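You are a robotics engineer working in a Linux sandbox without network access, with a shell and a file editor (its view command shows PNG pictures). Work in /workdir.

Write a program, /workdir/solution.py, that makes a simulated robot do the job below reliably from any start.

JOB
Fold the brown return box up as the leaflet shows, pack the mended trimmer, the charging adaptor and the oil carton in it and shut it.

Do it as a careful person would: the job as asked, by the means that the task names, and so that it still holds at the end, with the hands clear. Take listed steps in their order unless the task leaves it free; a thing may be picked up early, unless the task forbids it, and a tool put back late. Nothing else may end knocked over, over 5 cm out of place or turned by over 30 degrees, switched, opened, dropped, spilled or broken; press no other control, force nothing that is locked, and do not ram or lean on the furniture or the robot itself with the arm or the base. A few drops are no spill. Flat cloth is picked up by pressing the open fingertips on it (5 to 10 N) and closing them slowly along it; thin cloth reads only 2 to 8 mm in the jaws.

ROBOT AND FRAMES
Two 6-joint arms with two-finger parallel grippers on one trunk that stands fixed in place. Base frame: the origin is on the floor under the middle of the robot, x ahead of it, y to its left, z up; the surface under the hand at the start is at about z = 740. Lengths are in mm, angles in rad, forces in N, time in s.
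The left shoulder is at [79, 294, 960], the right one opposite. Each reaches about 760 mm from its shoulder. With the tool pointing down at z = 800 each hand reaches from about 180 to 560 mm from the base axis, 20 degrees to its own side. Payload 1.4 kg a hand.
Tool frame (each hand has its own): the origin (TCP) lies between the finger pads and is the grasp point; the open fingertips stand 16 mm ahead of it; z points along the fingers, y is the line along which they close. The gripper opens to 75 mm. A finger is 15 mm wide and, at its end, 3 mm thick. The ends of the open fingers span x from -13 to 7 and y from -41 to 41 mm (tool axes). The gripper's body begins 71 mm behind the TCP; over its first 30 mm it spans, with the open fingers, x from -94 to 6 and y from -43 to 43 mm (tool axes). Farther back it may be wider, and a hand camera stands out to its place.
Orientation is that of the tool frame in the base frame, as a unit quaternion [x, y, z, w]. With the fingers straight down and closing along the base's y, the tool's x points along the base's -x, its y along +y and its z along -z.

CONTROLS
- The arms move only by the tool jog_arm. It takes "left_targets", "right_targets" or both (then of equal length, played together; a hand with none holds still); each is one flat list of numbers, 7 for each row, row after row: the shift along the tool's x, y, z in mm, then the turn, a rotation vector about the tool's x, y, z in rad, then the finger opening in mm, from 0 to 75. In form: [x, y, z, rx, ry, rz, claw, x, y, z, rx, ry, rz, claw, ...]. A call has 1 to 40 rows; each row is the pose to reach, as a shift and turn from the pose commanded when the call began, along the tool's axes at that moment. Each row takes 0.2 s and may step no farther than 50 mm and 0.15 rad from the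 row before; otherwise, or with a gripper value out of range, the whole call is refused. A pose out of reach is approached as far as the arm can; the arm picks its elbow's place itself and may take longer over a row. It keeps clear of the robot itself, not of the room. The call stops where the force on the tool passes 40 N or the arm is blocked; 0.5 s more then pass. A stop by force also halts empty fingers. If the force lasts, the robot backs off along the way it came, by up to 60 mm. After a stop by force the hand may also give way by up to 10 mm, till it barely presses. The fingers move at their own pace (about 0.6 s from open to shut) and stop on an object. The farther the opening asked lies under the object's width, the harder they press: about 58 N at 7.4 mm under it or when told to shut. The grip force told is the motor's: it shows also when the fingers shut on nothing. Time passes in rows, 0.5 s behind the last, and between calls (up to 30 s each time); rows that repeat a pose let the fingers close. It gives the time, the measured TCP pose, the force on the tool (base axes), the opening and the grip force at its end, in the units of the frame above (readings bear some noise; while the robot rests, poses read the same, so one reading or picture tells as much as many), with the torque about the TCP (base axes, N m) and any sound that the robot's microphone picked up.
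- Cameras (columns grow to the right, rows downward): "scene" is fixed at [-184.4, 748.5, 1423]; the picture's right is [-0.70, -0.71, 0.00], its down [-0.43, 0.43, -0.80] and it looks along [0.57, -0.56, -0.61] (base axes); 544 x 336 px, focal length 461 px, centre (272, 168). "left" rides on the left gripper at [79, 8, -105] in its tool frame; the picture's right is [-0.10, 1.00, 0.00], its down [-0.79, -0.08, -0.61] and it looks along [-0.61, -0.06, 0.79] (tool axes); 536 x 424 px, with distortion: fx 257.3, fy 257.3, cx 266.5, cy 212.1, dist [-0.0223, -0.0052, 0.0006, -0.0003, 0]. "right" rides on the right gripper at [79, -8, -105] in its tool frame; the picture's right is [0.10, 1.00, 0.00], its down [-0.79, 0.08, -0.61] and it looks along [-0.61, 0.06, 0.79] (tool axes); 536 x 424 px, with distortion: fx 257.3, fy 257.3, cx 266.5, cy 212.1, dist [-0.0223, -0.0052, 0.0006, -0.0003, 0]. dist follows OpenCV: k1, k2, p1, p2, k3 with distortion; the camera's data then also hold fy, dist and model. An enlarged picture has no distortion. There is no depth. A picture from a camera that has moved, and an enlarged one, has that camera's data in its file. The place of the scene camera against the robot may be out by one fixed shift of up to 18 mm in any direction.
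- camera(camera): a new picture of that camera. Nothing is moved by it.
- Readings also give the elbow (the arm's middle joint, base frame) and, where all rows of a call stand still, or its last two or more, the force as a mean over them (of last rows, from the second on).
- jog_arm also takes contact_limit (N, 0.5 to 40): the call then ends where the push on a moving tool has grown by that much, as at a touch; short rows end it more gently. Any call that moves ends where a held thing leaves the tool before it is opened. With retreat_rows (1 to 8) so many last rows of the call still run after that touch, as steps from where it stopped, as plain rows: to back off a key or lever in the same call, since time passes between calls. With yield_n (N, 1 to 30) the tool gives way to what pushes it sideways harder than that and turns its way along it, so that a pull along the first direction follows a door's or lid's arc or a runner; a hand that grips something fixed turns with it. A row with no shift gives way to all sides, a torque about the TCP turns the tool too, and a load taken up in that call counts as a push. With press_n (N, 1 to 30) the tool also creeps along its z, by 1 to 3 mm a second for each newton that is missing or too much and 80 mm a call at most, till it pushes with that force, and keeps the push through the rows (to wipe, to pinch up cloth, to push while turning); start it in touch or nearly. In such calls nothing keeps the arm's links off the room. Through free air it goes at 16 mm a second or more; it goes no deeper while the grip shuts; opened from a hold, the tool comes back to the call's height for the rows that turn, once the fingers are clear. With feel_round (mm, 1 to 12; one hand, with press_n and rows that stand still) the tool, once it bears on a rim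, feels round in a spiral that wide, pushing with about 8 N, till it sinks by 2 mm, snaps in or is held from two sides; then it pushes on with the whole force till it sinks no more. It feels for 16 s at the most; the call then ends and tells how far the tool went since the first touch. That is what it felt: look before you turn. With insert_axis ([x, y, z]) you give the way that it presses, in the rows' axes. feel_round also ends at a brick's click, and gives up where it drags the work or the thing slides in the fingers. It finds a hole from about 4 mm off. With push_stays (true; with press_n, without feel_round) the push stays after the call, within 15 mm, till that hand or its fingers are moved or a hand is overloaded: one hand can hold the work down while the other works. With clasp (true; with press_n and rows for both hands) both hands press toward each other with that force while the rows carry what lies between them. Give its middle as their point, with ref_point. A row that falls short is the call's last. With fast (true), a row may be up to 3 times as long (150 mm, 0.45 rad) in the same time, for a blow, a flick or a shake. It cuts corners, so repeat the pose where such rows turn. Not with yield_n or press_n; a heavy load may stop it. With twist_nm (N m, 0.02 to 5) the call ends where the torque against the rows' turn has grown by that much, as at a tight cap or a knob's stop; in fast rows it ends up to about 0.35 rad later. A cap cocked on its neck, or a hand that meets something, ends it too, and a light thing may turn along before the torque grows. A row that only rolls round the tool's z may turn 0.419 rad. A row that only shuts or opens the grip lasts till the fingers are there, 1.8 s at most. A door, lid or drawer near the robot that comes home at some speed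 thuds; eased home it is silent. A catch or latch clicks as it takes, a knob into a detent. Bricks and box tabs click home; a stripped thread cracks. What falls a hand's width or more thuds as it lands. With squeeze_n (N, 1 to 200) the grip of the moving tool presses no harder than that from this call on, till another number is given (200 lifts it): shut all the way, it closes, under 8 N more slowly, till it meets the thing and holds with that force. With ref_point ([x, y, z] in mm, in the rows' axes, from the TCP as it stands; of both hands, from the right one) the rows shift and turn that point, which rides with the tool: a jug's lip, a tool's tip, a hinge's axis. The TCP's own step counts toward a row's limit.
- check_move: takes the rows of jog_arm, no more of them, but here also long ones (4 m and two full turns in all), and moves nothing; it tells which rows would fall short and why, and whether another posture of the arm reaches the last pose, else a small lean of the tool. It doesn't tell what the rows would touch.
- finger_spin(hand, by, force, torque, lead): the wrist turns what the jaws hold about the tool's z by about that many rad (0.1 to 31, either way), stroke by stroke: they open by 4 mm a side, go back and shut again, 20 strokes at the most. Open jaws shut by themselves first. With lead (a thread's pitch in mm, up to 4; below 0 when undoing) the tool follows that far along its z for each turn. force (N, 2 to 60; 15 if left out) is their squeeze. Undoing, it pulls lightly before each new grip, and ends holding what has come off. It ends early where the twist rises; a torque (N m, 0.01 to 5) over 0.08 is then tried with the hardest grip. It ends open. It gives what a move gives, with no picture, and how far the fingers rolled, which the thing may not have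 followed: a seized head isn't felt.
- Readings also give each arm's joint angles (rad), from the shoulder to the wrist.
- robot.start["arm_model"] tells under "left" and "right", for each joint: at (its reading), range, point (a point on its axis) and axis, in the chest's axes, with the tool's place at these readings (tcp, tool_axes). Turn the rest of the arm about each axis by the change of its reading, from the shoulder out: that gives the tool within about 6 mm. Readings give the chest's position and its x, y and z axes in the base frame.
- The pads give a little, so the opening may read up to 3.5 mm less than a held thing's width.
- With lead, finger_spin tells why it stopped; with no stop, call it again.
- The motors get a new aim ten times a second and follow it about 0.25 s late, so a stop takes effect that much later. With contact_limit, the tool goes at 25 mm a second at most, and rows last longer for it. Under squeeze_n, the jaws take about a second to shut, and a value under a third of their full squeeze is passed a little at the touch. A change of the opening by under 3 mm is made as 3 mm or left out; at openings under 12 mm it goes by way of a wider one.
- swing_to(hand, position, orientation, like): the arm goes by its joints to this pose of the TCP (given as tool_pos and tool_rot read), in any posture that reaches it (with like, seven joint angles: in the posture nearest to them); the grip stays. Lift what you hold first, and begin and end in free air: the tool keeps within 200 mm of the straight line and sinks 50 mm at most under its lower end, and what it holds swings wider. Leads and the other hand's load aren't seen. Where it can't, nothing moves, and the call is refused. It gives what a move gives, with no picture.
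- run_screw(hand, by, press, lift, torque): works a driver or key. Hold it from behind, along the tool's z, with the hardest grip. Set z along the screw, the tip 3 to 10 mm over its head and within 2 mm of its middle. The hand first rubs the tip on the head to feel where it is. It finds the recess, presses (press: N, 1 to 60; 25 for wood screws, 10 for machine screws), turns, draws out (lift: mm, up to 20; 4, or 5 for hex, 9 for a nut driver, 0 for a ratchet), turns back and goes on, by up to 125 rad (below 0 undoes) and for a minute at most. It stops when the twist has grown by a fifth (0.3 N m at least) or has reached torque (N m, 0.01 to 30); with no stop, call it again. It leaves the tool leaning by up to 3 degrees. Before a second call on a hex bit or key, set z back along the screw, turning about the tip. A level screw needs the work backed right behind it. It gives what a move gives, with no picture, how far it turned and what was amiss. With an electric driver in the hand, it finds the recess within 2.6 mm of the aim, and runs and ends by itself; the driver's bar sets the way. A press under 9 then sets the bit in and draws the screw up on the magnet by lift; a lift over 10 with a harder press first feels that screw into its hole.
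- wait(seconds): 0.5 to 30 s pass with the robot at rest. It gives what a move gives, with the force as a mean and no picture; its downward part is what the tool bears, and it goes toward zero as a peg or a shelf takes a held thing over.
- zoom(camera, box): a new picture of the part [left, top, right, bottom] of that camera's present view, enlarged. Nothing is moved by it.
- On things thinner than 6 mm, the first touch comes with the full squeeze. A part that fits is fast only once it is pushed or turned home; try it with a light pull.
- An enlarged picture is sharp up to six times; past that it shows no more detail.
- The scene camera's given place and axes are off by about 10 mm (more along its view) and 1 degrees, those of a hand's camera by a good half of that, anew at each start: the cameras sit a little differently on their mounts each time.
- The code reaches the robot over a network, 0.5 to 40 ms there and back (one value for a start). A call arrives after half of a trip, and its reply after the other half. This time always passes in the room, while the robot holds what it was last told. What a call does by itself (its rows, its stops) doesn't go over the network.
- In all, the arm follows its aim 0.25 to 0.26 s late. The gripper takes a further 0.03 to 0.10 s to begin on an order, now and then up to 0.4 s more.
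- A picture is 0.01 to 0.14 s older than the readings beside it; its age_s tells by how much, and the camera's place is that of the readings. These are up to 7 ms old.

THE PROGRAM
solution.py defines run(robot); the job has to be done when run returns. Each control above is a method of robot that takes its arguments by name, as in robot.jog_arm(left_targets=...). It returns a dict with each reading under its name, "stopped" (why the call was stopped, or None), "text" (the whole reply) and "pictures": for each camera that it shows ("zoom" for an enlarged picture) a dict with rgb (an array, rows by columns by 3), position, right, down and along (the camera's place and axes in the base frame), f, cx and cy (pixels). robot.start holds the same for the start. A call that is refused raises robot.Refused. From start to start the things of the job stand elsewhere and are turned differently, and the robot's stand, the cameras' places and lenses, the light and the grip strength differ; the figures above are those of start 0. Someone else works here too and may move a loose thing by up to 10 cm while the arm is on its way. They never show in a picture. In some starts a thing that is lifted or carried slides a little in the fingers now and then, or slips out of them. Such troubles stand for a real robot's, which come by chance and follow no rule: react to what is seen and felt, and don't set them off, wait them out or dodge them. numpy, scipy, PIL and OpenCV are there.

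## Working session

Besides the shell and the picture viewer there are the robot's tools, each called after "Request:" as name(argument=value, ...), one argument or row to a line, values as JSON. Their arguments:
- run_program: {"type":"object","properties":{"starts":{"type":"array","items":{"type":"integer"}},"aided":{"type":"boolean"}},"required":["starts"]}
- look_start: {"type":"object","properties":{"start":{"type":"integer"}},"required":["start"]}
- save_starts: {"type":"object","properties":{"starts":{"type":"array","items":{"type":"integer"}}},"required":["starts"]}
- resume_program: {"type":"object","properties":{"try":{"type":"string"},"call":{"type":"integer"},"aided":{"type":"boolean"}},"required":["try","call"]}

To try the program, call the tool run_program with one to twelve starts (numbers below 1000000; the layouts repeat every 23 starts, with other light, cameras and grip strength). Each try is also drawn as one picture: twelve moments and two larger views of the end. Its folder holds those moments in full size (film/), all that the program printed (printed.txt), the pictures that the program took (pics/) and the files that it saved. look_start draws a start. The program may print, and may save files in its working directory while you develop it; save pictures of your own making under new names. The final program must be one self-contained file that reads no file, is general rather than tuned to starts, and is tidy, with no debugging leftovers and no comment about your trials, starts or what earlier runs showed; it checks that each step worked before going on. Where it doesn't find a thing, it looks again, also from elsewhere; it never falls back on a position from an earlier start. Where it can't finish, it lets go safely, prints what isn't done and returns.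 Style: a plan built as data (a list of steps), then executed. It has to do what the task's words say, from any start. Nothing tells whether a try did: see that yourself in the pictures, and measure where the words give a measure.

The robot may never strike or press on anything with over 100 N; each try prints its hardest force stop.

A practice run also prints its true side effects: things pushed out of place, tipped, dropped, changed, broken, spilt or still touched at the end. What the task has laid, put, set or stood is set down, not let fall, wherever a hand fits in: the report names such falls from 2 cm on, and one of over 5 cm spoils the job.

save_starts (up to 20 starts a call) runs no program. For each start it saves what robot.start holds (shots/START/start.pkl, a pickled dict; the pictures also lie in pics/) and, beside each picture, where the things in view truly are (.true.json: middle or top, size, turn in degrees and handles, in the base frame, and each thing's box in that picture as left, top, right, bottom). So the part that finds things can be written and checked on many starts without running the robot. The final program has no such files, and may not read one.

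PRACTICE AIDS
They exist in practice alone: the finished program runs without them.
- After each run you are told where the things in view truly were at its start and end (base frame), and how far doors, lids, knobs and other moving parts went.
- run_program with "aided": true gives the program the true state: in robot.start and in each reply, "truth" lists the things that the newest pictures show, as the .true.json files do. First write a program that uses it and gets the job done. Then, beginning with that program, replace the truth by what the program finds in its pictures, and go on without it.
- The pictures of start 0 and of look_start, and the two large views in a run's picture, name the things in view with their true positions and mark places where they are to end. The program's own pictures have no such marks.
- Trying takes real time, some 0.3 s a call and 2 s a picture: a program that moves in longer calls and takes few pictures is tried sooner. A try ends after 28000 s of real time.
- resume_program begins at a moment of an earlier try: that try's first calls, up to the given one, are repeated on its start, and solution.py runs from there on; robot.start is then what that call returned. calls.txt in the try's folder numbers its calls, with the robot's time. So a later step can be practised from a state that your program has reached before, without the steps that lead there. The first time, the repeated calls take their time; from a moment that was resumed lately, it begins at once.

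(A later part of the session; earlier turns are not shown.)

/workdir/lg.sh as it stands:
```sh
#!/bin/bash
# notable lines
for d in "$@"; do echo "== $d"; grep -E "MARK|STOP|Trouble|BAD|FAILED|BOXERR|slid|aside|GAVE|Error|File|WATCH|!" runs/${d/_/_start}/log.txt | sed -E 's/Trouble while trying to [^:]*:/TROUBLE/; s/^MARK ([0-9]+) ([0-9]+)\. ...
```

Request:
run_program(
  starts=[7,10,2,12],
  aided=true,
)

```text
start 7: the program ran to its end; ended at 1895 s after 1089 calls; force stops 0; side effects: charging adaptor was let fall 4 cm into its place; picture: runs/073_start7/film.png
truly, at the start (base frame, mm): brown return box middle [480.0, 190.0, 741.0], turned -10.0 degrees; mended trimmer middle [396.0, -81.0, 752.0], turned 8.0 degrees; brown return box inside top [480.0, 192.0, 743.0], turned -10.0 degrees; charging adaptor middle [456.0, -210.0, 752.0], turned 108.0 degrees; oil carton middle [506.0, -86.0, 752.0], turned -77.0 degrees; brown return box left front ear middle [336.0, 100.0, 741.0], turned to -0.0 degrees (shut 90.0, open 0.0); brown return box left side middle [354.0, 211.0, 741.0], turned to 0.0 degrees (shut 90.0, open 0.0); brown return box front wall middle [461.0, 79.0, 741.0], turned to -0.0 degrees (shut 90.0, open 0.0); brown return box wall top middle [456.0, 51.0, 741.0], turned to -0.0 degrees (shut 90.0, open 0.0); brown return box inner wall middle [452.0, 23.0, 741.0], turned to -0.0 degrees (shut 90.0, open 0.0); brown return box left back ear middle [373.0, 321.0, 741.0], turned to 0.0 degrees (shut 90.0, open 0.0); brown return box back wall middle [498.0, 301.0, 741.0], turned to -0.0 degrees (shut 90.0, open 0.0); brown return box right front ear middle [586.0, 58.0, 741.0], turned to -0.0 degrees (shut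 90.0, open 0.0); brown return box right side middle [605.0, 169.0, 741.0], turned to 0.0 degrees (shut 90.0, open 0.0); brown return box left lid wing middle [401.0, 429.0, 741.0], turned to 0.0 degrees (shut 90.0, open 0.0); brown return box lid middle [516.0, 406.0, 741.0], turned to 0.0 degrees (shut 90.0, open 0.0)
truly, at the end (base frame, mm): brown return box middle [382.0, 165.0, 741.0], turned 6.0 degrees; mended trimmer middle [399.0, 174.0, 755.0], turned -70.0 degrees; brown return box inside top [382.0, 166.0, 743.0], turned 6.0 degrees; charging adaptor middle [336.0, 154.0, 755.0], turned 86.0 degrees; oil carton middle [435.0, 188.0, 755.0], turned -82.0 degrees; brown return box left lid wing middle [263.0, 369.0, 788.0], turned to 93.0 degrees (shut 90.0, open 0.0); brown return box lid flap middle [349.0, 463.0, 804.0], turned to 69.9 degrees (shut 90.0, open 0.0); brown return box lid middle [358.0, 380.0, 768.0], turned to -2.4 degrees (shut 90.0, open 0.0); brown return box left back ear middle [293.0, 241.0, 773.0], turned to 84.9 degrees (shut 90.0, open 0.0); brown return box right lid wing middle [454.0, 390.0, 788.0], turned to 91.2 degrees (shut 90.0, open 0.0); brown return box back wall middle [369.0, 276.0, 747.0], turned to 13.1 degrees (shut 90.0, open 0.0); brown return box right back ear middle [453.0, 259.0, 774.0], turned to 84.9 degrees (shut 90.0, open 0.0); brown return box left side middle [275.0, 153.0, 766.0], turned to 76.2 degrees (shut 90.0, open 0.0); brown return box right side middle [490.0, 177.0, 766.0], turned to 73.4 degrees (shut 90.0, open 0.0); brown return box left front ear middle [312.0, 71.0, 773.0], turned to 86.2 degrees (shut 90.0, open 0.0); brown return box right front ear middle [471.0, 89.0, 774.0],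 turned to 87.2 degrees (shut 90.0, open 0.0)
truly, parts that move: brown return box left front ear turns from 90 (shut) to 0 (open) degrees: -0 at the start, -1.3 to 148.6 on the way, 86.2 at the end; brown return box left side turns from 90 (shut) to 0 (open) degrees: 0 at the start, 0 to 133.4 on the way, 76.2 at the end; brown return box front wall turns from 90 (shut) to 0 (open) degrees: -0 at the start, -0.3 to 91.9 on the way, 12 at the end; brown return box wall top turns from 90 (shut) to 0 (open) degrees: -0 at the start, -0.7 to 79.6 on the way, 45.1 at the end; brown return box inner wall turns from 90 (shut) to 0 (open) degrees: -0 at the start, -0 to 146.7 on the way, 85.4 at the end; brown return box left back ear turns from 90 (shut) to 0 (open) degrees: 0 at the start, -1.4 to 147.4 on the way, 84.9 at the end; brown return box back wall turns from 90 (shut) to 0 (open) degrees: -0 at the start, -1.6 to 62.4 on the way, 13.1 at the end; brown return box right front ear turns from 90 (shut) to 0 (open) degrees: -0 at the start, -0.1 to 150.8 on the way, 87.2 at the end

start 10: the program ran to its end; ended at 842 s after 499 calls; force stops 0; side effects: none; picture: runs/073_start10/film.png
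truly, at the start (base frame, mm): brown return box middle [320.0, 76.0, 741.0], turned 7.0 degrees; mended trimmer middle [332.0, -225.0, 752.0], turned 20.0 degrees; brown return box inside top [320.0, 77.0, 743.0], turned 7.0 degrees; charging adaptor middle [266.0, -310.0, 752.0], turned -21.0 degrees; oil carton middle [188.0, -144.0, 752.0], turned -167.0 degrees; brown return box front wall middle [334.0, -36.0, 741.0], turned to -0.0 degrees (shut 90.0, open 0.0); brown return box left side middle [194.0, 60.0, 741.0], turned to 0.0 degrees (shut 90.0, open 0.0); brown return box left front ear middle [208.0, -51.0, 741.0], turned to -0.0 degrees (shut 90.0, open 0.0); brown return box wall top middle [337.0, -65.0, 741.0], turned to -0.0 degrees (shut 90.0, open 0.0); brown return box inner wall middle [340.0, -93.0, 741.0], turned to -0.0 degrees (shut 90.0, open 0.0); brown return box back wall middle [307.0, 187.0, 741.0], turned to -0.0 degrees (shut 90.0, open 0.0); brown return box left back ear middle [181.0, 171.0, 741.0], turned to 0.0 degrees (shut 90.0, open 0.0); brown return box right side middle [447.0, 91.0, 741.0], turned to 0.0 degrees (shut 90.0, open 0.0); brown return box right front ear middle [460.0, -21.0, 741.0], turned to -0.0 degrees (shut 90.0, open 0.0); brown return box right back ear middle [433.0, 202.0, 741.0], turned to 0.0 degrees (shut 90.0, open 0.0); brown return box lid middle [294.0, 293.0, 741.0], turned to 0.0 degrees (shut 90.0, open 0.0)
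truly, at the end (base frame, mm): brown return box middle [372.0, 121.0, 742.0], turned 7.0 degrees; mended trimmer middle [332.0, -225.0, 752.0], turned 20.0 degrees; brown return box inside top [372.0, 123.0, 743.0], turned 7.0 degrees; charging adaptor middle [266.0, -310.0, 752.0], turned -21.0 degrees; oil carton middle [188.0, -144.0, 752.0], turned -168.0 degrees; brown return box inner wall middle [383.0, 27.0, 795.0], turned to 82.5 degrees (shut 90.0, open 0.0); brown return box left front ear middle [307.0, 27.0, 771.0], turned to 85.2 degrees (shut 90.0, open 0.0); brown return box wall top middle [386.0, 4.0, 785.0], turned to 29.6 degrees (shut 90.0, open 0.0); brown return box front wall middle [384.0, 20.0, 762.0], turned to 52.5 degrees (shut 90.0, open 0.0); brown return box left side middle [268.0, 109.0, 767.0], turned to 81.9 degrees (shut 90.0, open 0.0); brown return box right side middle [477.0, 134.0, 767.0], turned to 81.7 degrees (shut 90.0, open 0.0); brown return box right back ear middle [438.0, 217.0, 771.0], turned to 83.0 degrees (shut 90.0, open 0.0); brown return box right front ear middle [458.0, 46.0, 771.0], turned to 85.9 degrees (shut 90.0, open 0.0); brown return box left back ear middle [286.0, 196.0, 771.0], turned to 86.6 degrees (shut 90.0, open 0.0); brown return box back wall middle [359.0, 233.0, 742.0], turned to -0.0 degrees (shut 90.0, open 0.0); leaflet middle [670.0, 182.0, 873.0], turned -102.0 degrees
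truly, parts that move: brown return box front wall turns from 90 (shut) to 0 (open) degrees: -0 at the start, -0.2 to 90.6 on the way, 52.5 at the end; brown return box left side turns from 90 (shut) to 0 (open) degrees: 0 at the start, 0 to 131.4 on the way, 81.9 at the end; brown return box left front ear turns from 90 (shut) to 0 (open) degrees: -0 at the start, -0 to 151.8 on the way, 85.2 at the end; brown return box wall top turns from 90 (shut) to 0 (open) degrees: -0 at the start, -0.8 to 58.8 on the way, 29.6 at the end; brown return box inner wall turns from 90 (shut) to 0 (open) degrees: -0 at the start, -0 to 148.2 on the way, 82.5 at the end; brown return box back wall turns from 90 (shut) to 0 (open) degrees: -0 at the start, -0.5 to 1.8 on the way, -0 at the end; brown return box left back ear turns from 90 (shut) to 0 (open) degrees: 0 at the start, 0 to 150.2 on the way, 86.6 at the end; brown return box right side turns from 90 (shut) to 0 (open) degrees: 0 at the start, 0 to 136.1 on the way, 81.7 at the end

start 2: the program ran to its end; ended at 634 s after 387 calls; force stops 1, the hardest at 40 N; side effects: return box left front ear is still touched; picture: runs/073_start2/film.png
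truly, at the start (base frame, mm): brown return box middle [324.0, 239.0, 741.0], turned 31.0 degrees; mended trimmer middle [432.0, 9.0, 752.0], turned 18.0 degrees; brown return box inside top [323.0, 241.0, 743.0], turned 31.0 degrees; charging adaptor middle [265.0, -142.0, 752.0], turned -18.0 degrees; oil carton middle [284.0, -58.0, 752.0], turned -171.0 degrees; brown return box right side middle [434.0, 304.0, 741.0], turned to 0.0 degrees (shut 90.0, open 0.0); brown return box front wall middle [381.0, 142.0, 741.0], turned to -0.0 degrees (shut 90.0, open 0.0); brown return box left front ear middle [272.0, 78.0, 741.0], turned to -0.0 degrees (shut 90.0, open 0.0); brown return box right front ear middle [491.0, 207.0, 741.0], turned to -0.0 degrees (shut 90.0, open 0.0); brown return box wall top middle [396.0, 117.0, 741.0], turned to -0.0 degrees (shut 90.0, open 0.0); brown return box back wall middle [267.0, 336.0, 741.0], turned to -0.0 degrees (shut 90.0, open 0.0); brown return box inner wall middle [410.0, 93.0, 741.0], turned to -0.0 degrees (shut 90.0, open 0.0); brown return box right back ear middle [377.0, 400.0, 741.0], turned to 0.0 degrees (shut 90.0, open 0.0); brown return box left side middle [215.0, 175.0, 741.0], turned to 0.0 degrees (shut 90.0, open 0.0); brown return box left back ear middle [158.0, 271.0, 741.0], turned to 0.0 degrees (shut 90.0, open 0.0); brown return box lid middle [213.0, 428.0, 741.0], turned to -0.0 degrees (shut 90.0, open 0.0)
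truly, at the end (base frame, mm): brown return box middle [426.0, 177.0, 742.0], turned -3.0 degrees; mended trimmer middle [392.0, -218.0, 752.0], turned 19.0 degrees; brown return box inside top [426.0, 178.0, 743.0], turned -3.0 degrees; charging adaptor middle [265.0, -142.0, 752.0], turned -18.0 degrees; oil carton middle [284.0, -58.0, 752.0], turned -171.0 degrees; brown return box left front ear middle [345.0, 94.0, 770.0], turned to 81.6 degrees (shut 90.0, open 0.0); brown return box lid middle [438.0, 396.0, 741.0], turned to -0.0 degrees (shut 90.0, open 0.0); brown return box back wall middle [432.0, 289.0, 741.0], turned to 0.0 degrees (shut 90.0, open 0.0); brown return box front wall middle [419.0, 65.0, 742.0], turned to 0.0 degrees (shut 90.0, open 0.0); brown return box wall top middle [417.0, 36.0, 742.0], turned to -0.2 degrees (shut 90.0, open 0.0); brown return box left side middle [321.0, 183.0, 767.0], turned to 83.7 degrees (shut 90.0, open 0.0); brown return box inner wall middle [416.0, 7.0, 742.0], turned to 0.2 degrees (shut 90.0, open 0.0); brown return box left lid wing middle [322.0, 406.0, 742.0], turned to 0.7 degrees (shut 90.0, open 0.0); brown return box left back ear middle [355.0, 265.0, 770.0], turned to 87.9 degrees (shut 90.0, open 0.0); brown return box right lid wing middle [555.0, 392.0, 742.0], turned to 0.5 degrees (shut 90.0, open 0.0); brown return box right back ear middle [518.0, 258.0, 777.0], turned to 83.1 degrees (shut 90.0, open 0.0)
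truly, parts that move: brown return box right side turns from 90 (shut) to 0 (open) degrees: 0 at the start, 0 to 134.1 on the way, 63.3 at the end; brown return box front wall turns from 90 (shut) to 0 (open) degrees: -0 at the start, -0 to 1.3 on the way, 0 at the end; brown return box left front ear turns from 90 (shut) to 0 (open) degrees: -0 at the start, -3.1 to 81.8 on the way, 81.6 at the end; brown return box right front ear turns from 90 (shut) to 0 (open) degrees: -0 at the start, -0.1 to 154.6 on the way, 89.1 at the end; brown return box wall top turns from 90 (shut) to 0 (open) degrees: -0 at the start, -0.2 to 0.3 on the way, -0.2 at the end; brown return box back wall turns from 90 (shut) to 0 (open) degrees: -0 at the start, -1.5 to 0.1 on the way, 0 at the end; brown return box inner wall turns from 90 (shut) to 0 (open) degrees: -0 at the start, -0 to 0.3 on the way, 0.2 at the end; brown return box right back ear turns from 90 (shut) to 0 (open) degrees: 0 at the start, -0.1 to 145.2 on the way, 83.1 at the end

start 12: the program ran to its end; ended at 1016 s after 649 calls; force stops 1, the hardest at 40 N; side effects: none; picture: runs/073_start12/film.png
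truly, at the start (base frame, mm): brown return box middle [510.0, 237.0, 741.0], turned 41.0 degrees; mended trimmer middle [590.0, 12.0, 752.0], turned -144.0 degrees; brown return box inside top [509.0, 239.0, 743.0], turned 41.0 degrees; charging adaptor middle [488.0, -143.0, 752.0], turned 144.0 degrees; oil carton middle [643.0, -149.0, 752.0], turned 145.0 degrees; brown return box left back ear middle [341.0, 238.0, 741.0], turned to 0.0 degrees (shut 90.0, open 0.0); brown return box left side middle [414.0, 154.0, 741.0], turned to 0.0 degrees (shut 90.0, open 0.0); brown return box left lid wing middle [276.0, 328.0, 741.0], turned to 0.0 degrees (shut 90.0, open 0.0); brown return box back wall middle [436.0, 322.0, 741.0], turned to -0.0 degrees (shut 90.0, open 0.0); brown return box left front ear middle [488.0, 69.0, 741.0], turned to -0.0 degrees (shut 90.0, open 0.0); brown return box lid middle [366.0, 403.0, 741.0], turned to -0.0 degrees (shut 90.0, open 0.0); brown return box front wall middle [584.0, 153.0, 741.0], turned to -0.0 degrees (shut 90.0, open 0.0); brown return box wall top middle [603.0, 131.0, 741.0], turned to -0.0 degrees (shut 90.0, open 0.0); brown return box right back ear middle [532.0, 405.0, 741.0], turned to 0.0 degrees (shut 90.0, open 0.0); brown return box lid flap middle [298.0, 480.0, 741.0], turned to 0.0 degrees (shut 90.0, open 0.0); brown return box right side middle [606.0, 321.0, 741.0], turned to 0.0 degrees (shut 90.0, open 0.0)
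truly, at the end (base frame, mm): brown return box middle [369.0, 214.0, 742.0], turned -10.0 degrees; mended trimmer middle [590.0, 12.0, 752.0], turned -144.0 degrees; brown return box inside top [370.0, 215.0, 743.0], turned -10.0 degrees; charging adaptor middle [488.0, -143.0, 752.0], turned 144.0 degrees; oil carton middle [643.0, -149.0, 752.0], turned 145.0 degrees; brown return box left back ear middle [305.0, 313.0, 773.0], turned to 82.9 degrees (shut 90.0, open 0.0); brown return box left lid wing middle [291.0, 453.0, 742.0], turned to 0.5 degrees (shut 90.0, open 0.0); brown return box lid middle [406.0, 430.0, 741.0], turned to 0.1 degrees (shut 90.0, open 0.0); brown return box back wall middle [388.0, 324.0, 742.0], turned to -0.1 degrees (shut 90.0, open 0.0); brown return box left side middle [263.0, 232.0, 766.0], turned to 75.8 degrees (shut 90.0, open 0.0); brown return box right back ear middle [462.0, 285.0, 773.0], turned to 84.0 degrees (shut 90.0, open 0.0); brown return box lid flap middle [423.0, 531.0, 742.0], turned to 0.5 degrees (shut 90.0, open 0.0); brown return box right lid wing middle [522.0, 414.0, 742.0], turned to 0.4 degrees (shut 90.0, open 0.0); brown return box left front ear middle [274.0, 135.0, 773.0], turned to 70.3 degrees (shut 90.0, open 0.0); brown return box right side middle [475.0, 196.0, 767.0], turned to 77.0 degrees (shut 90.0, open 0.0); brown return box right front ear middle [433.0, 116.0, 773.0], turned to 85.2 degrees (shut 90.0, open 0.0)
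truly, parts that move: brown return box left back ear turns from 90 (shut) to 0 (open) degrees: 0 at the start, -0.3 to 145.2 on the way, 82.9 at the end; brown return box left side turns from 90 (shut) to 0 (open) degrees: 0 at the start, 0 to 134.3 on the way, 75.8 at the end; brown return box left lid wing turns from 90 (shut) to 0 (open) degrees: 0 at the start, 0 to 0.7 on the way, 0.5 at the end; brown return box back wall turns from 90 (shut) to 0 (open) degrees: -0 at the start, -0.9 to 0.2 on the way, -0.1 at the end; brown return box left front ear turns from 90 (shut) to 0 (open) degrees: -0 at the start, -0.4 to 151.8 on the way, 70.3 at the end; brown return box lid turns from 90 (shut) to 0 (open) degrees: -0 at the start, -0.1 to 0.2 on the way, 0.1 at the end; brown return box front wall turns from 90 (shut) to 0 (open) degrees: -0 at the start, -0.4 to 44.9 on the way, 7 at the end; brown return box wall top turns from 90 (shut) to 0 (open) degrees: -0 at the start, -0.6 to 14 on the way, 1.4 at the end
```

```bash
cd /workdir; ./lg.sh 073_7 073_10 073_2 073_12
```

```text
== 073_7
M0@1; #1 survey l BOXERR [1 9 4] 67/0.19 51/0.15 317/0.94;M1@9; slid [481 194 -10] > [412 165 8] [409 166 8];M2@362;M3@393;M4@432; slid [403 162 4] > [372 165 -8] [373 164 -7];M5@536; slid [372 164 -8] > [412 165 8] [407 163 5];M6@642;M7@739; #76 roll_up l front 13(19)BAD 55/0.56 57/0.58 61/0.60 98/0.42;M8@777;TROUBLE the inner wall does not give.;M9@931;M10@1067; slid [393 192 0] > [412 135 0] [408 140 -1];M11@1254;M12@1340; slid [400 144 -1] > [412 75 4] [411 77 4]; #129 carry r BOXERR [ 2 15 0] 140/0.58 178/0.59 141/0.57;M13@1411;M14@1447;M15@1481;TROUBLE the lid does not stay up.; #148 slide r FAILED 298/0.48 299/0.49 299/0.49; #149 slide r 302/0.61 299/0.61 299/0.60 298/0.60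; slid [407 77 3] > [392 135 0] [395 137 1]; #151 lift_lid l FAILED 25/0.26 44/0.44 45/0.46; STOP travel t1585 left hand out of reach, approached as far as the arm can: row 32 (row 32: the arm would me;TROUBLE an arm was stopped on its way.; STOP back_off t1586 right hand out of reach, approached as far as the arm can: row 1 (row 1: the arm would mee; STOP back_off t1587 right hand out of reach, approached as far as the arm can: row 1 (row 1: the arm would mee; STOP back_off t1588 right hand out of reach, approached as far as the arm can: row 1 (row 1: the arm would mee; #152 attempt l BOXERR [-1 14 0] 76/0.18 115/0.26 133/0.56; #153 slide r 226/0.43 286/0.56 282/0.55; #155 slide r 268/0.55 266/0.55 267/0.55; #156 slide r 269/0.53 272/0.53 270/0.53; #158 slide r FAILED top!78/41 inner!102/76 160/0.48 159/0.48 159/0.48; #159 slide r FAILED 134/0.37 135/0.37 136/0.37 135/0.37; #160 slide r FAILED 174/0.41 168/0.39 178/0.41 178/0.41; #161 slide r 162/0.52 163/0.53 163/0.53 159/0.51; slid [397 56 11] > [392 135 0] [387 132 0]; #162 lift_lid r FAILED 58/0.45 72/0.45 69/0.45; #163 lift_lid r FAILED 132/0.37 148/0.38 146/0.38 147/0.38; #164 lift_lid r FAILED 175/0.38 184/0.40 179/0.41 181/0.42; #166 lift_lid l FAILED inner!102/82 37/0.38 56/0.36 37/0.39; #167 lift_lid l BOXERR [ -5 -18 2] 17/0.19 61/0.68 55/0.62 78/0.74; #172 lift_lid l FAILED near!89/80 inner!102/72 far!89/80 top!78/38 front!90/53 91/0.21 74/0.30 73/0.30 121/0.44; #173 lift_lid l FAILED 57/0.20 99/0.32 65/0.28 59/0.19; #174 lift_lid l BOXERR [ 2 -13 -0] back 18(22) 116/0.51 122/0.51 121/0.51 120/0.51 154/0.47;M16@1784; #175 shut_lid r FAILED 91/0.34 122/0.45 122/0.45; #176 shut_lid r FAILED 144/0.41 140/0.40 140/0.40 141/0.40; #178 tuck r FAILED near!89/76 inner!102/84 back!89/12 top!78/44 far!89/74 front!90/30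 38/0.35; #179 shut_lid r BOXERR [ -4 -41 -0] lid 87(-2)BAD back 90(13)BAD 60/0.63 57/0.61 58/0.61 104/0.55;M17@1892;
== 073_10
M0@1;M1@11; STOP roll t52 stopped in row 9 (left hand): the held thing left the tool; the commanded p; slid [302 77 2] > [412 135 0] [410 139 -1]; #32 roll_up l near 25(36)BAD ;M2@385;M3@419;M4@456; slid [405 138 -1] > [392 105 -8] [394 107 -7];M5@528; slid [394 107 -8] > [412 135 0] [408 132 -2];M6@587; slid [410 132 -2] > [380 150 7] [384 149 6];M7@705;M8@740; #71 lock_front_wall l BOXERR [-1 14 -0] ; STOP travel t821 left hand out of reach, approached as far as the arm can: row 2 (row 2: the arm would meet;TROUBLE an arm was stopped on its way.; STOP travel t824 left hand out of reach, approached as far as the arm can: row 1 (row 1: the arm would meet; #72 attempt l BOXERR [-1 18 -0] inner!100/82 top!10/30; STOP travel t826 left hand out of reach, approached as far as the arm can: row 1 (row 1: the arm would meet;TROUBLE an arm was stopped on its way.; STOP travel t828 left hand out of reach, approached as far as the arm can: row 1 (row 1: the arm would meet; #73 attempt l BOXERR [-3 17 -0] ; STOP travel t832 left hand out of reach, approached as far as the arm can: row 1 (row 1: the arm would meet;TROUBLE an arm was stopped on its way.; STOP travel t834 left hand out of reach, approached as far as the arm can: row 1 (row 1: the arm would meet; #74 attempt l BOXERR [-3 15 -0] ; STOP travel t836 left hand out of reach, approached as far as the arm can: row 1 (row 1: the arm would meet;TROUBLE an arm was stopped on its way.; STOP travel t838 left hand out of reach, approached as far as the arm can: row 1 (row 1: the arm would meet; #75 attempt l BOXERR [-3 15 -0] ;GAVE UP;M17@839; STOP travel t842 left hand out of reach, approached as far as the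 arm can: row 1 (row 1: the arm would meet;
== 073_2
M0@1; #1 survey l BOXERR [-1 -3 4] 63/0.20 82/0.25 263/0.99;M1@11; STOP roll_up t208 stopped in row 2 (left hand): the force on the tool passed its limit at 40 ;M2@291;M3@325; #36 slide r BOXERR [-18 -16 -0] near!80/64 164/0.55 160/0.54 159/0.54; slid [341 248 30] > [332 225 -24] [335 227 -23];M4@434;M5@463; aside trimmer; #59 slide r BOXERR [12 -4 0] far!79/63 126/0.45 206/0.60 207/0.60; slid [334 225 -23] > [432 165 0] [430 165 -2]; File "solution.py", line 475, in move; File "solution.py", line 1279, in play; File "solution.py", line 473, in play; File "solution.py", line 1273, in play;ValueError: too many values to unpack (expected 1);
== 073_12
M0@1;M1@9; STOP draw t188 right hand out of reach, approached as far as the arm can: row 4 (row 4: the arm would mee; STOP draw t189 right hand out of reach, approached as far as the arm can: row 1 (row 1: the arm would mee; #23 slide r BOXERR [-14 0 3] near!80/50 82/0.58 96/0.59 95/0.58; #24 slide r near!80/63; STOP draw t204 right hand out of reach, approached as far as the arm can: row 2 (row 2: the arm would mee; STOP draw t204 right hand out of reach, approached as far as the arm can: row 1 (row 1: the arm would mee; STOP draw t205 right hand out of reach, approached as far as the arm can: row 1 (row 1: the arm would mee; #26 slide r BOXERR [-19 0 0] ; #27 slide r 53/0.41 68/0.56 57/0.39; STOP hold_down t215 stopped in row 10 (right hand): the arm was blocked (hand on something outs; slid [499 236 41] > [412 195 0] [416 200 1];M2@350;M3@382;M4@416; STOP draw t443 stopped in row 7 (right hand): the arm was blocked (hand on something outsi; slid [420 203 3] > [392 165 -8] [393 166 -6];M5@496; slid [390 167 -8] > [412 195 0] [404 192 -2]; #65 fold_ear r FAILED nfe!0/88 near!80/65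 120/0.38 95/0.28 112/0.48;M6@603; slid [407 195 -2] > [380 150 7] [377 152 6]; #75 crease_inner_wall r FAILED inner!15/85 53/0.42 59/0.47 53/0.42;M7@724;M8@760; STOP follow t775 stopped in row 2 (right hand): the force on the tool passed its limit at 40;TROUBLE the right hand is blocked.; #84 lock_front_wall r BOXERR [ -7 -21 0] 49/0.42 45/0.40 92/0.67;TROUBLE the inner wall does not roll down.; #86 slide r inner!88/68; #88 slide r BOXERR [ -5 -11 -0] ; slid [364 224 7] > [400 150 7] [394 147 7]; #90 lock_front_wall r BOXERR [ -6 -27 -0] ; #91 lock_front_wall l FAILED inner!124/81 front!90/9 17/0.11 18/0.11 35/0.25; #92 lock_front_wall l FAILED inner!100/77 101/0.21 87/0.21 172/0.48 172/0.48; STOP travel t960 left hand out of reach, approached as far as the arm can: row 37 (row 37: the arm would me;TROUBLE an arm was stopped on its way.; #95 lock_front_wall r BOXERR [ -7 -29 0] 59/0.52 46/0.37 95/0.76; STOP follow t1002 right hand out of reach, approached as far as the arm can: row 2 (row 2: the arm would mee;TROUBLE the right hand is blocked.; STOP back_off t1007 right hand out of reach, approached as far as the arm can: row 1 (row 1: the arm would mee; #96 attempt l nfe!90/70;GAVE UP;M17@1014;
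```

```bash
cd /workdir; sed -n '/MARK 7/,$p' runs/073_start7/log.txt | cut -c1-420
```

```text
MARK 7 739.1 crease the front wall [704s]
  plan [406. 163.   6.] l[-15,-1,0,44|-]14
  #74 __init__ l  117/0.59 117/0.59 117/0.59
  #75 land l  110/0.58 111/0.59 110/0.58
  #76 roll_up l front 13(19)BAD  55/0.56 57/0.58 61/0.60 98/0.42
MARK 8 777.4 fold the front wall up and over the ears [737s]
  plan [403. 165.   6.] r[-55,1,29|(0,60),0,0]5 r[-55,1,29|80,45,0]13
  #77 lock_front_wall l  126/0.61 125/0.61 125/0.61
  #78 lock_front_wall r  92/0.52 92/0.51 93/0.52
Trouble while trying to fold the front wall up and over the ears: the inner wall does not give.
  plan [399. 193.   2.] r[-55,1,24|(0,60),0,0]6 r[-55,1,24|80,45,0]11
  #80 lock_front_wall l  159/0.53 159/0.53 159/0.53
  #82 lock_front_wall l  70/0.71 70/0.71 71/0.71
  NOTE lock_front_wall t913  heard: click, click
  #83 lock_front_wall l front 89  162/0.61 174/0.57 174/0.57 174/0.57 228/0.63
MARK 9 931.7 fold the far wing up [907s]
  plan [399. 187.   2.] l[225,1,0,44|-]17
  #86 roll_up l fw 11(9) 
  #88 roll_up l fw 14 
  #90 roll_up l fw 30(31) 
  #92 roll_up l fw 72  74/0.73 76/0.74 76/0.74 95/0.69
  #93 land l  64/0.51 67/0.54 67/0.54
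  #94 press_over l fw 93(91) 
MARK 10 1067.5 fold the near wing up [1030s]
  plan [397. 193.  -1.] l[225,1,0,44|-]1
  #97 roll_up l nw 1 
  plan [394. 191.  -0.] l[225,1,0,44|-]-3
  #98 __init__ l nw 1 
  #100 roll_up l nw 11 
   drew 2 [394. 192.  -0.] [412. 135.   0.] est [412. 136.   0.] true [403. 144.  -1.]
   drew 2 [405. 149.  -1.] [412. 135.   0.] est [411. 136.   0.] true [404. 135.  -1.]
  slid [393. 192.   0.] > [412. 135.   0.] [408. 140.  -1.]
  plan [408. 140.  -1.] l[225,1,0,44|-]9
  #107 __init__ l nw 11 
  #109 roll_up l nw 27 
  #111 roll_up l nw 65 
  #112 land l  79/0.64 78/0.63 78/0.63
  #113 press_over l nw 94 
MARK 11 1254.8 fold the flap up [1204s]
  plan [402. 142.  -0.] l[-30,1,0,44|-]16
  #116 roll_up l flap 20 
  #118 roll_up l flap 33 
  #120 roll_up l flap 70 
MARK 12 1340.5 pack the oil carton [1290s]
   drew 2 [401. 144.  -1.] [412.  75.   4.] est [412.  76.   4.] true [404.  81.   2.]
   drew 2 [407.  86.   3.] [412.  75.   4.] est [410.  74.   4.] true [407.  73.   4.]
  slid [400. 144.  -1.] > [412.  75.   4.] [411.  77.   4.]
  plan [411.  77.   4.] r[0,-28,0,-18|-]8
  #127 take spot 0.89 [-2.  5.  0.] z12
  #128 take spot 0.87 [-2.  5.  0.] z12
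  take True w27.6
  #129 carry r BOXERR [ 2. 15.  0.]  140/0.58 178/0.59 141/0.57
  #130 carry spot 0.92 [-12.   3.   1.] z15
MARK 13 1411.1 pack the trimmer [1357s]
  plan [409.  88.   4.] l[0,-21,0,0|-]9
  #131 take spot 0.57 [-1.  2. -1.] z12
  #132 take spot 0.87 [ 5.  2. -1.] z12
  take True w32.9
  #133 carry l  139/0.58 149/0.61 149/0.61
  #134 carry spot 0.94 [-6.  0.  1.] z15
MARK 14 1447.8 pack the adaptor [1392s]
  plan [408.  84.   4.] r[0,-7,0,0|-]3
  #135 take spot 0.93 [-5. -3.  1.] z12
  #136 take spot 0.89 [-6. -3.  2.] z12
  take True w37.6
  #137 carry r  155/0.51 145/0.50 145/0.50
  #138 carry spot 0.92 [ 4. -3. -1.] z15
MARK 15 1481.8 raise the lid [1420s]
  plan [409.  80.   4.] l[1,-1,235,32|(-56,11),0,20]21 r[-30,1,0,27|-]25 l[0,0,42,0|0,1,0]25
  #140 lift_lid l  69/0.61 69/0.61 69/0.61
    > lift_lid [ 4. -3.  7.]|fw=98 lid=10 back=9 z0 [  4. -11.   7.]|lid=8 back=27 z0 [  3. -14.   4.]|back=35 z0
  #144 lift_lid l back 7  214/0.59 235/0.67 236/0.67 236/0.67 275/0.63
Trouble while trying to raise the lid: the lid does not stay up.
   drew 2 [410.  78.   3.] [392. 135.   0.] est [392. 136.   0.] true [390. 130.   1.]
  #148 slide r FAILED  298/0.48 299/0.49 299/0.49
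  #149 slide r  302/0.61 299/0.61 299/0.60 298/0.60
  slid [407.  77.   3.] > [392. 135.   0.] [395. 137.   1.]
  plan [395. 137.   1.] l[1,-1,235,48|(-56,11),180,0]-5 r[-30,1,0,27|-]25 l[0,0,42,12|0,1,0]25
  #150 lift_lid r  113/0.55 113/0.55 112/0.55
  #151 lift_lid l FAILED  25/0.26 44/0.44 45/0.46
  STOP travel t1585  left hand out of reach, approached as far as the arm can: row 32 (row 32: the arm would me
Trouble while trying to raise the lid: an arm was stopped on its way.
  STOP back_off t1586  right hand out of reach, approached as far as the arm can: row 1 (row 1: the arm would mee
  STOP back_off t1587  right hand out of reach, approached as far as the arm can: row 1 (row 1: the arm would mee
  STOP back_off t1588  right hand out of reach, approached as far as the arm can: row 1 (row 1: the arm would mee
  #152 attempt l BOXERR [-1. 14.  0.]  76/0.18 115/0.26 133/0.56
  #153 slide r  226/0.43 286/0.56 282/0.55
   drew 2 [400.  49.  11.] [392. 135.   0.] est [389. 131.   0.] true [382. 122.   2.]
  #155 slide r  268/0.55 266/0.55 267/0.55
  #156 slide r  269/0.53 272/0.53 270/0.53
   drew 2 [385. 127.   2.] [392. 135.   0.] est [388. 129.   0.] true [386. 128.   0.]
  #158 slide r FAILED top!78/41 inner!102/76 160/0.48 159/0.48 159/0.48
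  #159 slide r FAILED  134/0.37 135/0.37 136/0.37 135/0.37
  #160 slide r FAILED  174/0.41 168/0.39 178/0.41 178/0.41
  #161 slide r  162/0.52 163/0.53 163/0.53 159/0.51
  slid [397.  56.  11.] > [392. 135.   0.] [387. 132.   0.]
  plan [387. 132.   0.] l[1,-1,235,48|(-56,11),180,0]-4 r[-30,1,0,27|-]25 l[0,0,42,12|0,1,0]25
  #162 lift_lid r FAILED  58/0.45 72/0.45 69/0.45
  #163 lift_lid r FAILED  132/0.37 148/0.38 146/0.38 147/0.38
  #164 lift_lid r FAILED  175/0.38 184/0.40 179/0.41 181/0.42
  #165 lift_lid r  174/0.54 176/0.55 178/0.55 178/0.55
  #166 lift_lid l FAILED inner!102/82 37/0.38 56/0.36 37/0.39
  #167 lift_lid l BOXERR [ -5. -18.   2.]  17/0.19 61/0.68 55/0.62 78/0.74
    > lift_lid [-8. -1.  1.]|fw=100 lid=2 back=20 z0 [-6. -1.  1.]|back=40 z0 [-5. -4.  2.]|back=58 z1 [-5. -5.  2.]|fw=98 back=62 z1
  #172 lift_lid l FAILED near!89/80 inner!102/72 far!89/80 top!78/38 front!90/53 91/0.21 74/0.30 73/0.30 121/0.44
  #173 lift_lid l FAILED  57/0.20 99/0.32 65/0.28 59/0.19
  #174 lift_lid l BOXERR [  2. -13.  -0.] back 18(22)  116/0.51 122/0.51 121/0.51 120/0.51 154/0.47
MARK 16 1784.2 shut the lid [1735s]
  #175 shut_lid r FAILED  91/0.34 122/0.45 122/0.45
  #176 shut_lid r FAILED  144/0.41 140/0.40 140/0.40 141/0.40
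  #177 shut_lid r  208/0.43 246/0.53 251/0.52 210/0.51
  #178 tuck r FAILED near!89/76 inner!102/84 back!89/12 top!78/44 far!89/74 front!90/30 38/0.35
  #179 shut_lid r BOXERR [ -4. -41.  -0.] lid 87(-2)BAD back 90(13)BAD  60/0.63 57/0.61 58/0.61 104/0.55
MARK 17 1892.0 end [1813s]
```

```bash
cd /workdir; sed -n '/MARK 7/,$p' runs/073_start10/log.txt | cut -c1-260 | head -30; echo; sed -n '/MARK 1 /,$p' runs/073_start2/log.txt | cut -c1-220
```

```text
MARK 7 705.0 crease the front wall [644s]
  plan [383. 147.   6.] l[-15,-1,0,44|-]13
  #68 roll_up l front 20  71/0.62 71/0.59 58/0.18 161/0.76
MARK 8 740.6 fold the front wall up and over the ears [677s]
  plan [381. 149.   6.] r[-45,1,24|(0,60),30,0]7 r[-45,1,24|80,45,0]7
  #71 lock_front_wall l BOXERR [-1. 14. -0.] 
  STOP travel t821  left hand out of reach, approached as far as the arm can: row 2 (row 2: the arm would meet
Trouble while trying to fold the front wall up and over the ears: an arm was stopped on its way.
  STOP travel t824  left hand out of reach, approached as far as the arm can: row 1 (row 1: the arm would meet
  #72 attempt l BOXERR [-1. 18. -0.] inner!100/82 top!10/30
  plan [371. 139.   7.] r[-35,1,24|(0,45),30,0]6 r[-35,1,24|80,45,0]2
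  STOP travel t826  left hand out of reach, approached as far as the arm can: row 1 (row 1: the arm would meet
Trouble while trying to fold the front wall up and over the ears: an arm was stopped on its way.
  STOP travel t828  left hand out of reach, approached as far as the arm can: row 1 (row 1: the arm would meet
  #73 attempt l BOXERR [-3. 17. -0.] 
  plan [369. 138.   7.] r[-35,1,24|(0,45),30,0]6 r[-35,1,24|80,45,0]2
  STOP travel t832  left hand out of reach, approached as far as the arm can: row 1 (row 1: the arm would meet
Trouble while trying to fold the front wall up and over the ears: an arm was stopped on its way.
  STOP travel t834  left hand out of reach, approached as far as the arm can: row 1 (row 1: the arm would meet
  #74 attempt l BOXERR [-3. 15. -0.] 
  plan [369. 136.   7.] r[-35,1,24|(0,45),30,0]6 r[-35,1,24|80,45,0]2
  STOP travel t836  left hand out of reach, approached as far as the arm can: row 1 (row 1: the arm would meet
Trouble while trying to fold the front wall up and over the ears: an arm was stopped on its way.
  STOP travel t838  left hand out of reach, approached as far as the arm can: row 1 (row 1: the arm would meet
  #75 attempt l BOXERR [-3. 15. -0.] 
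GAVE UP
MARK 17 839.5 end [801s]
  STOP travel t842  left hand out of reach, approached as far as the arm can: row 1 (row 1: the arm would meet

MARK 1 11.8 fold both sides up [13s]
  plan [322. 237.  31.] l[0,1,0,44|-]17
  #9 roll_up l far 11 
  #11 roll_up l far 26(28) 
  #13 roll_up l far 41 
  #15 roll_up l far 71 
  #17 press_over l far 79 
  plan [317. 233.  29.] l[-60,-1,-12,44|-]4
  #20 roll_up l near 20 
  #22 roll_up l near 38 
  STOP roll_up t208 stopped in row 2 (left hand): the force on the tool passed its limit at 40 
  #24 roll_up l near 69  41/0.24 99/0.79 148/0.78
  #25 land l  54/0.58 55/0.58 54/0.58
  #26 press_over l near 73 
  #27 land l  64/0.65 63/0.63 64/0.65
  #28 press_over l near 76 
  #29 land l  73/0.73 73/0.73 71/0.71
  #30 press_over l near 80 
MARK 2 291.6 turn the far back ear in [277s]
  plan [341. 249.  30.] l[-1,12,0,9|(-40,-115),30,20]23
  #33 fold_ear l fbe 84 
MARK 3 325.6 turn the near back ear in [307s]
   drew 2 [343. 250.  30.] [332. 225. -24.] est [331. 227. -24.] true [341. 245. -10.]
  #36 slide r BOXERR [-18. -16.  -0.] near!80/64 164/0.55 160/0.54 159/0.54
   drew 2 [343. 242. -10.] [332. 225. -24.] est [334. 223. -24.] true [334. 230. -21.]
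   drew 2 [336. 226. -21.] [332. 225. -24.] est [333. 225. -24.] true [334. 229. -23.]
  slid [341. 248.  30.] > [332. 225. -24.] [335. 227. -23.]
  plan [335. 227. -23.] l[1,12,0,8|(0,-165),90,0]25
  #45 fold_ear l  146/0.56 57/0.44 58/0.45
  #46 fold_ear l nbe 92(88) 
MARK 4 434.9 turn the far front ear in [420s]
  plan [332. 225. -23.] r[-1,-34,0,9|(0,115),90,0]19
  #49 fold_ear r ffe 90 
MARK 5 463.9 turn the near front ear in [447s]
  aside trimmer
  #50 take spot 0.74 [-10.  -4.   1.] z12
  #51 take spot 0.73 [ 1. -4. -0.] z12
  #52 find spot 0.82 [ 4. -4.  0.] z12
  take False w74.9
  #53 take spot 0.73 [-10.  -1.   0.] z12
  #54 take spot 0.70 [ 0. -2. -1.] z12
  take True w32.8
  #55 carry r  26/1.00 26/1.00 26/1.00
  #56 carry spot 0.81 [ 0. -1.  2.] z12
   drew 2 [334. 227. -23.] [432. 165.   0.] est [435. 166.   0.] true [397. 180.  -9.]
  #59 slide r BOXERR [12. -4.  0.] far!79/63 126/0.45 206/0.60 207/0.60
   drew 2 [395. 178.  -9.] [432. 165.   0.] est [433. 167.   0.] true [416. 171.  -5.]
   drew 2 [417. 169.  -5.] [432. 165.   0.] est [433. 167.   0.] true [423. 170.  -3.]
   drew 2 [424. 168.  -3.] [432. 165.   0.] est [433. 167.   0.] true [426. 169.  -2.]
  slid [334. 225. -23.] > [432. 165.   0.] [430. 165.  -2.]
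  plan [430. 165.  -2.] r[1,-34,0,8|(0,190),-60,0]25
^^^^^
  File "solution.py", line 475, in move
    def move(self,hand,*ways,**options): return self.play({hand:[(self.command(hand,way),way.width) for way in ways]},**options)
                                                ~~~~~~~~~^^^^^^^^^^^^^^^^^^^^^^^^^^^^^^^^^^^^^^^^^^^^^^^^^^^^^^^^^^^^^^^^^^^^^^^
  File "solution.py", line 1279, in play
    ok=Cell.play(s,goals,**k); bad=[l[:90] for l in s.reply['text'].split('\n') if 'heard' in l or 'reach' in l or 'short' in l]
  File "solution.py", line 473, in play
    return self.play({hand:r[done:] for hand,r in {**still,**rows}.items()},step=step,swivel=swivel,slips=slips-1,**options)
           ~~~~~~~~~^^^^^^^^^^^^^^^^^^^^^^^^^^^^^^^^^^^^^^^^^^^^^^^^^^^^^^^^^^^^^^^^^^^^^^^^^^^^^^^^^^^^^^^^^^^^^^^^^^^^^^^^
  File "solution.py", line 1273, in play
    (h,g),=goals.items(); out=[]
    ^^^^^^
ValueError: too many values to unpack (expected 1)
```

```bash
cd /workdir; sed -n '/MARK 1 /,$p' runs/073_start12/log.txt | cut -c1-200
```

```text
MARK 1 9.4 fold both sides up [10s]
  plan [506. 242.  42.] l[60,-1,0,35|-]25
  #7 roll_up l near 16 
  #9 roll_up l near 26 
  #11 roll_up l near 36 
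  #13 roll_up l near 66 
  #14 land l  85/0.74 89/0.75 85/0.74
  #15 press_over l near 75 
  #17 press_over l near 80 
   drew 1 [499. 237.  41.] [477. 226.  41.] est [477. 224.  41.] true [479. 217.  40.]
  STOP draw t188  right hand out of reach, approached as far as the arm can: row 4 (row 4: the arm would mee
  STOP draw t189  right hand out of reach, approached as far as the arm can: row 1 (row 1: the arm would mee
   drew 2 [476. 224.  40.] [412. 195.   0.] est [417. 195.   0.] true [434. 191.   5.]
  #23 slide r BOXERR [-14.   0.   3.] near!80/50 82/0.58 96/0.59 95/0.58
  #24 slide r near!80/63
  STOP draw t204  right hand out of reach, approached as far as the arm can: row 2 (row 2: the arm would mee
  STOP draw t204  right hand out of reach, approached as far as the arm can: row 1 (row 1: the arm would mee
  STOP draw t205  right hand out of reach, approached as far as the arm can: row 1 (row 1: the arm would mee
   drew 2 [408. 180.   3.] [412. 195.   0.] est [406. 177.   2.] true [420. 179.   3.]
  #26 slide r BOXERR [-19.   0.   0.] 
  #27 slide r  53/0.41 68/0.56 57/0.39
  STOP hold_down t215 stopped in row 10 (right hand): the arm was blocked (hand on something outs
   drew 2 [411. 179.   3.] [412. 195.   0.] est [413. 194.   0.] true [424. 197.   1.]
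  slid [499. 236.  41.] > [412. 195.   0.] [416. 200.   1.]
  plan [416. 200.   1.] l[0,-1,0,44|-]17
  #32 roll_up l far 19 
  #34 roll_up l far 37 
  #36 roll_up l far 71  137/0.59 139/0.63 42/0.39 184/0.67
  #38 press_over l far 77  128/0.61 127/0.60 127/0.60 180/0.66
MARK 2 350.8 turn the far back ear in [332s]
  plan [421. 201.   3.] l[-1,0,0,11|(-40,-115),-60,0]17
  #41 fold_ear l fbe 85 
MARK 3 382.3 turn the near back ear in [363s]
  plan [420. 204.   3.] l[1,0,0,8|(0,-165),0,20]25
  #43 fold_ear l  112/0.52 48/0.41 48/0.43
  #44 fold_ear l nbe 83  102/0.59 103/0.60 102/0.59 129/0.62
MARK 4 416.9 turn the far front ear in [397s]
  STOP draw t443 stopped in row 7 (right hand): the arm was blocked (hand on something outsi
   drew 2 [418. 200.   3.] [392. 165.  -8.] est [407. 182.  -6.] true [413. 181.  -2.]
   drew 2 [409. 186.  -2.] [392. 165.  -8.] est [392. 166.  -8.] true [401. 163.  -6.]
  slid [420. 203.   3.] > [392. 165.  -8.] [393. 166.  -6.]
  plan [393. 166.  -6.] r[-1,-34,0,11|(-40,115),60,0]13
  #53 fold_ear r ffe 82(86)  97/0.41 150/0.55 139/0.51 161/0.58
MARK 5 496.9 turn the near front ear in [475s]
   drew 2 [389. 165.  -8.] [412. 195.   0.] est [406. 194.   0.] true [408. 189.  -3.]
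   drew 2 [403. 194.  -3.] [412. 195.   0.] est [406. 194.   0.] true [408. 189.  -2.]
   drew 2 [402. 194.  -2.] [412. 195.   0.] est [406. 193.   0.] true [409. 189.  -2.]
  slid [390. 167.  -8.] > [412. 195.   0.] [404. 192.  -2.]
  plan [404. 192.  -2.] r[1,-34,0,8|(0,115),-30,0]20
  #65 fold_ear r FAILED nfe!0/88 near!80/65 120/0.38 95/0.28 112/0.48
  #66 fold_ear r nfe 92(88) 
MARK 6 603.1 crease the inner wall [592s]
   drew 2 [407. 193.  -3.] [380. 150.   7.] est [380. 150.   7.] true [382. 151.   6.]
  slid [407. 195.  -2.] > [380. 150.   7.] [377. 152.   6.]
  plan [377. 152.   6.] r[-55,1,18|(0,60),30,0]7 r[-55,1,18|80,60,0]4
  plan [377. 152.   6.] l[-20,-1,12,44|-]3
  #72 roll_up l inner 17 
  plan [379. 154.   6.] r[-20|(0,25),0,20]24
  #74 crease_inner_wall r inner 15  69/0.53 71/0.55 36/0.19 111/0.65
  #75 crease_inner_wall r FAILED inner!15/85 53/0.42 59/0.47 53/0.42
  #76 crease_inner_wall r inner 88(85) 
MARK 7 724.1 crease the front wall [715s]
  plan [380. 156.   6.] l[-15,-1,0,44|-]14
  #78 land l  132/0.61 131/0.60 131/0.60
  #79 roll_up l front 22(18)  91/0.57 89/0.56 87/0.55 169/0.67
MARK 8 760.0 fold the front wall up and over the ears [749s]
  plan [378. 156.   6.] r[-45,1,24|(0,60),30,0]5 r[-45,1,24|80,45,0]7
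  STOP follow t775 stopped in row 2 (right hand): the force on the tool passed its limit at 40
Trouble while trying to fold the front wall up and over the ears: the right hand is blocked.
  plan [377. 157.   6.] r[-55,1,18|(0,60),30,0]8 r[-55,1,18|80,60,0]4
  #84 lock_front_wall r BOXERR [ -7. -21.   0.]  49/0.42 45/0.40 92/0.67
Trouble while trying to fold the front wall up and over the ears: the inner wall does not roll down.
  #85 attempt l  37/0.12 29/0.13 240/0.63
  #86 slide r inner!88/68
   drew 2 [364. 225.   7.] [400. 150.   7.] est [400. 151.   7.] true [399. 158.   7.]
  #88 slide r BOXERR [ -5. -11.  -0.] 
  slid [364. 224.   7.] > [400. 150.   7.] [394. 147.   7.]
  plan [394. 147.   7.] r[-55,1,24|(0,60),30,0]10 r[-55,1,24|80,45,0]13
  #90 lock_front_wall r BOXERR [ -6. -27.  -0.] 
  #91 lock_front_wall l FAILED inner!124/81 front!90/9 17/0.11 18/0.11 35/0.25
  #92 lock_front_wall l FAILED inner!100/77 101/0.21 87/0.21 172/0.48 172/0.48
  STOP travel t960  left hand out of reach, approached as far as the arm can: row 37 (row 37: the arm would me
Trouble while trying to fold the front wall up and over the ears: an arm was stopped on its way.
  #93 attempt l  65/0.23 90/0.30 233/0.72
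  plan [394. 213.   4.] r[-55,1,24|(0,60),0,0]5 r[-55,1,24|80,45,0]8
  #94 lock_front_wall l  136/0.53 136/0.53 137/0.53
  #95 lock_front_wall r BOXERR [ -7. -29.   0.]  59/0.52 46/0.37 95/0.76
  STOP follow t1002  right hand out of reach, approached as far as the arm can: row 2 (row 2: the arm would mee
Trouble while trying to fold the front wall up and over the ears: the right hand is blocked.
  STOP back_off t1007  right hand out of reach, approached as far as the arm can: row 1 (row 1: the arm would mee
  #96 attempt l nfe!90/70
GAVE UP
MARK 17 1014.0 end [1015s]
```

```bash
cd /workdir; cat tl.py; python3 tl.py 073_10:69,70,71 073_12:80,81,84 073_7:76,77,78; tail -12 runs/073_start10/calls.txt | cut -c1-300; grep -n "would meet" runs/073_start10/printed.txt | head -3
```

```text
"""offline replay of recorded looks"""
import os,sys,pickle,time,glob
os.environ['OMP_NUM_THREADS']=os.environ['OPENBLAS_NUM_THREADS']='1'
SECTION=lambda s:None
for f in sorted(os.listdir('src')):
    if f.endswith('.py'): exec(compile(open('src/'+f).read(),'src/'+f,'exec'))
from vt import load
from PIL import Image
np.set_printoptions(precision=1,suppress=True,linewidth=200)
def records(d):
    f=open(d+'/looks.pkl','rb'); out=[]; pics=[p[:-4] for p in sorted(glob.glob(d+'/pics/*.png'),key=lambda p:int(os.path.basename(p).split('_')[0])) if not os.path.basename(p).startswith('000')]
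    while True:
        try: r=pickle.load(f)
        except EOFError: return out
        r['file']=pics[r['pic']-1]; r['dir']=d; out.append(r)
def cell_of(r):
    c=Cell.__new__(Cell); d=copy.deepcopy(r['state']); c.tracker=Tracker(); c.tracker.__dict__.update(d.pop('tracker')); c.__dict__.update(d); c.views={}; pic=load(r['file'])
    class R:
        def camera(m,camera): return {'pictures':{camera:pic}}
    c.robot=R(); c.pic=pic; return c
def draw(c,hand,angles=None,sc=1):
    v=c.views[hand]; im=np.clip(c.pic['rgb']*150./np.percentile(v.light,85),0,255).astype(np.uint8); im=cv2.resize(im,None,fx=sc,fy=sc,interpolation=cv2.INTER_CUBIC)
    cs,_=cv2.findContours(cv2.resize(v.mask,None,fx=sc,fy=sc),cv2.RETR_LIST,cv2.CHAIN_APPROX_NONE); cv2.drawContours(im,cs,-1,(80,80,255),1)
    C=inv(c.box())@c.camera(hand); e=Edges(angles or c.angles,C[:3,3]); rows,n,found,st,size=e.match(v,C,2.5); p=v.project(xf(inv(C),e.points[rows])); off=np.linalg.norm(found-p,axis=1)
    for a,s,o,oc in zip(p,st,off,e.on_card[rows]): cv2.circle(im,tuple(np.round((a+.5)*sc-.5).astype(int)),1,(0,255,255) if s>0 and o<1.4 else (255,0,255) if oc else (255,0,0),-1)
    return im
def sheet(tiles,cols=3):
    while len(tiles)%cols: tiles.append(tiles[0]*0)
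    Image.fromarray(np.vstack([np.hstack(tiles[i:i+cols]) for i in range(0,len(tiles),cols)])).save('tmp/i.png')
if __name__=='__main__':
    tiles=[]
    for a in sys.argv[1:]:
        run,ps=a.split(':'); R={r['pic']:r for r in records(glob.glob('runs/'+run.replace('_','_start'))[0]) if 'hand' in r}
        for p in ps.split(','):
            r=R[int(p.strip('t'))]; c=cell_of(r); ok=c.look(r['hand'],r['folds'],r['far'],r.get('held',False)); im=draw(c,r['hand'],{**c.angles,**r['known']} if 't' in p else None)
            cv2.putText(im,'%s #%s %s '%(run,p,ok)+' '.join('%s %.0f(%.0f)'%(n,c.angles[n],r['known'].get(n,0)) for n in r['folds'] or ()),(4,14),0,.5,(255,255,0)); tiles.append(im)
    sheet(tiles)
488 823.9 s camera
489 826.5 s jog_arm
490 828.4 s jog_arm
491 828.4 s camera
492 831.8 s jog_arm
493 833.9 s jog_arm
494 833.9 s camera
495 836.5 s jog_arm
496 838.4 s jog_arm
497 838.4 s camera
498 839.5 s wait
499 841.7 s jog_arm
```

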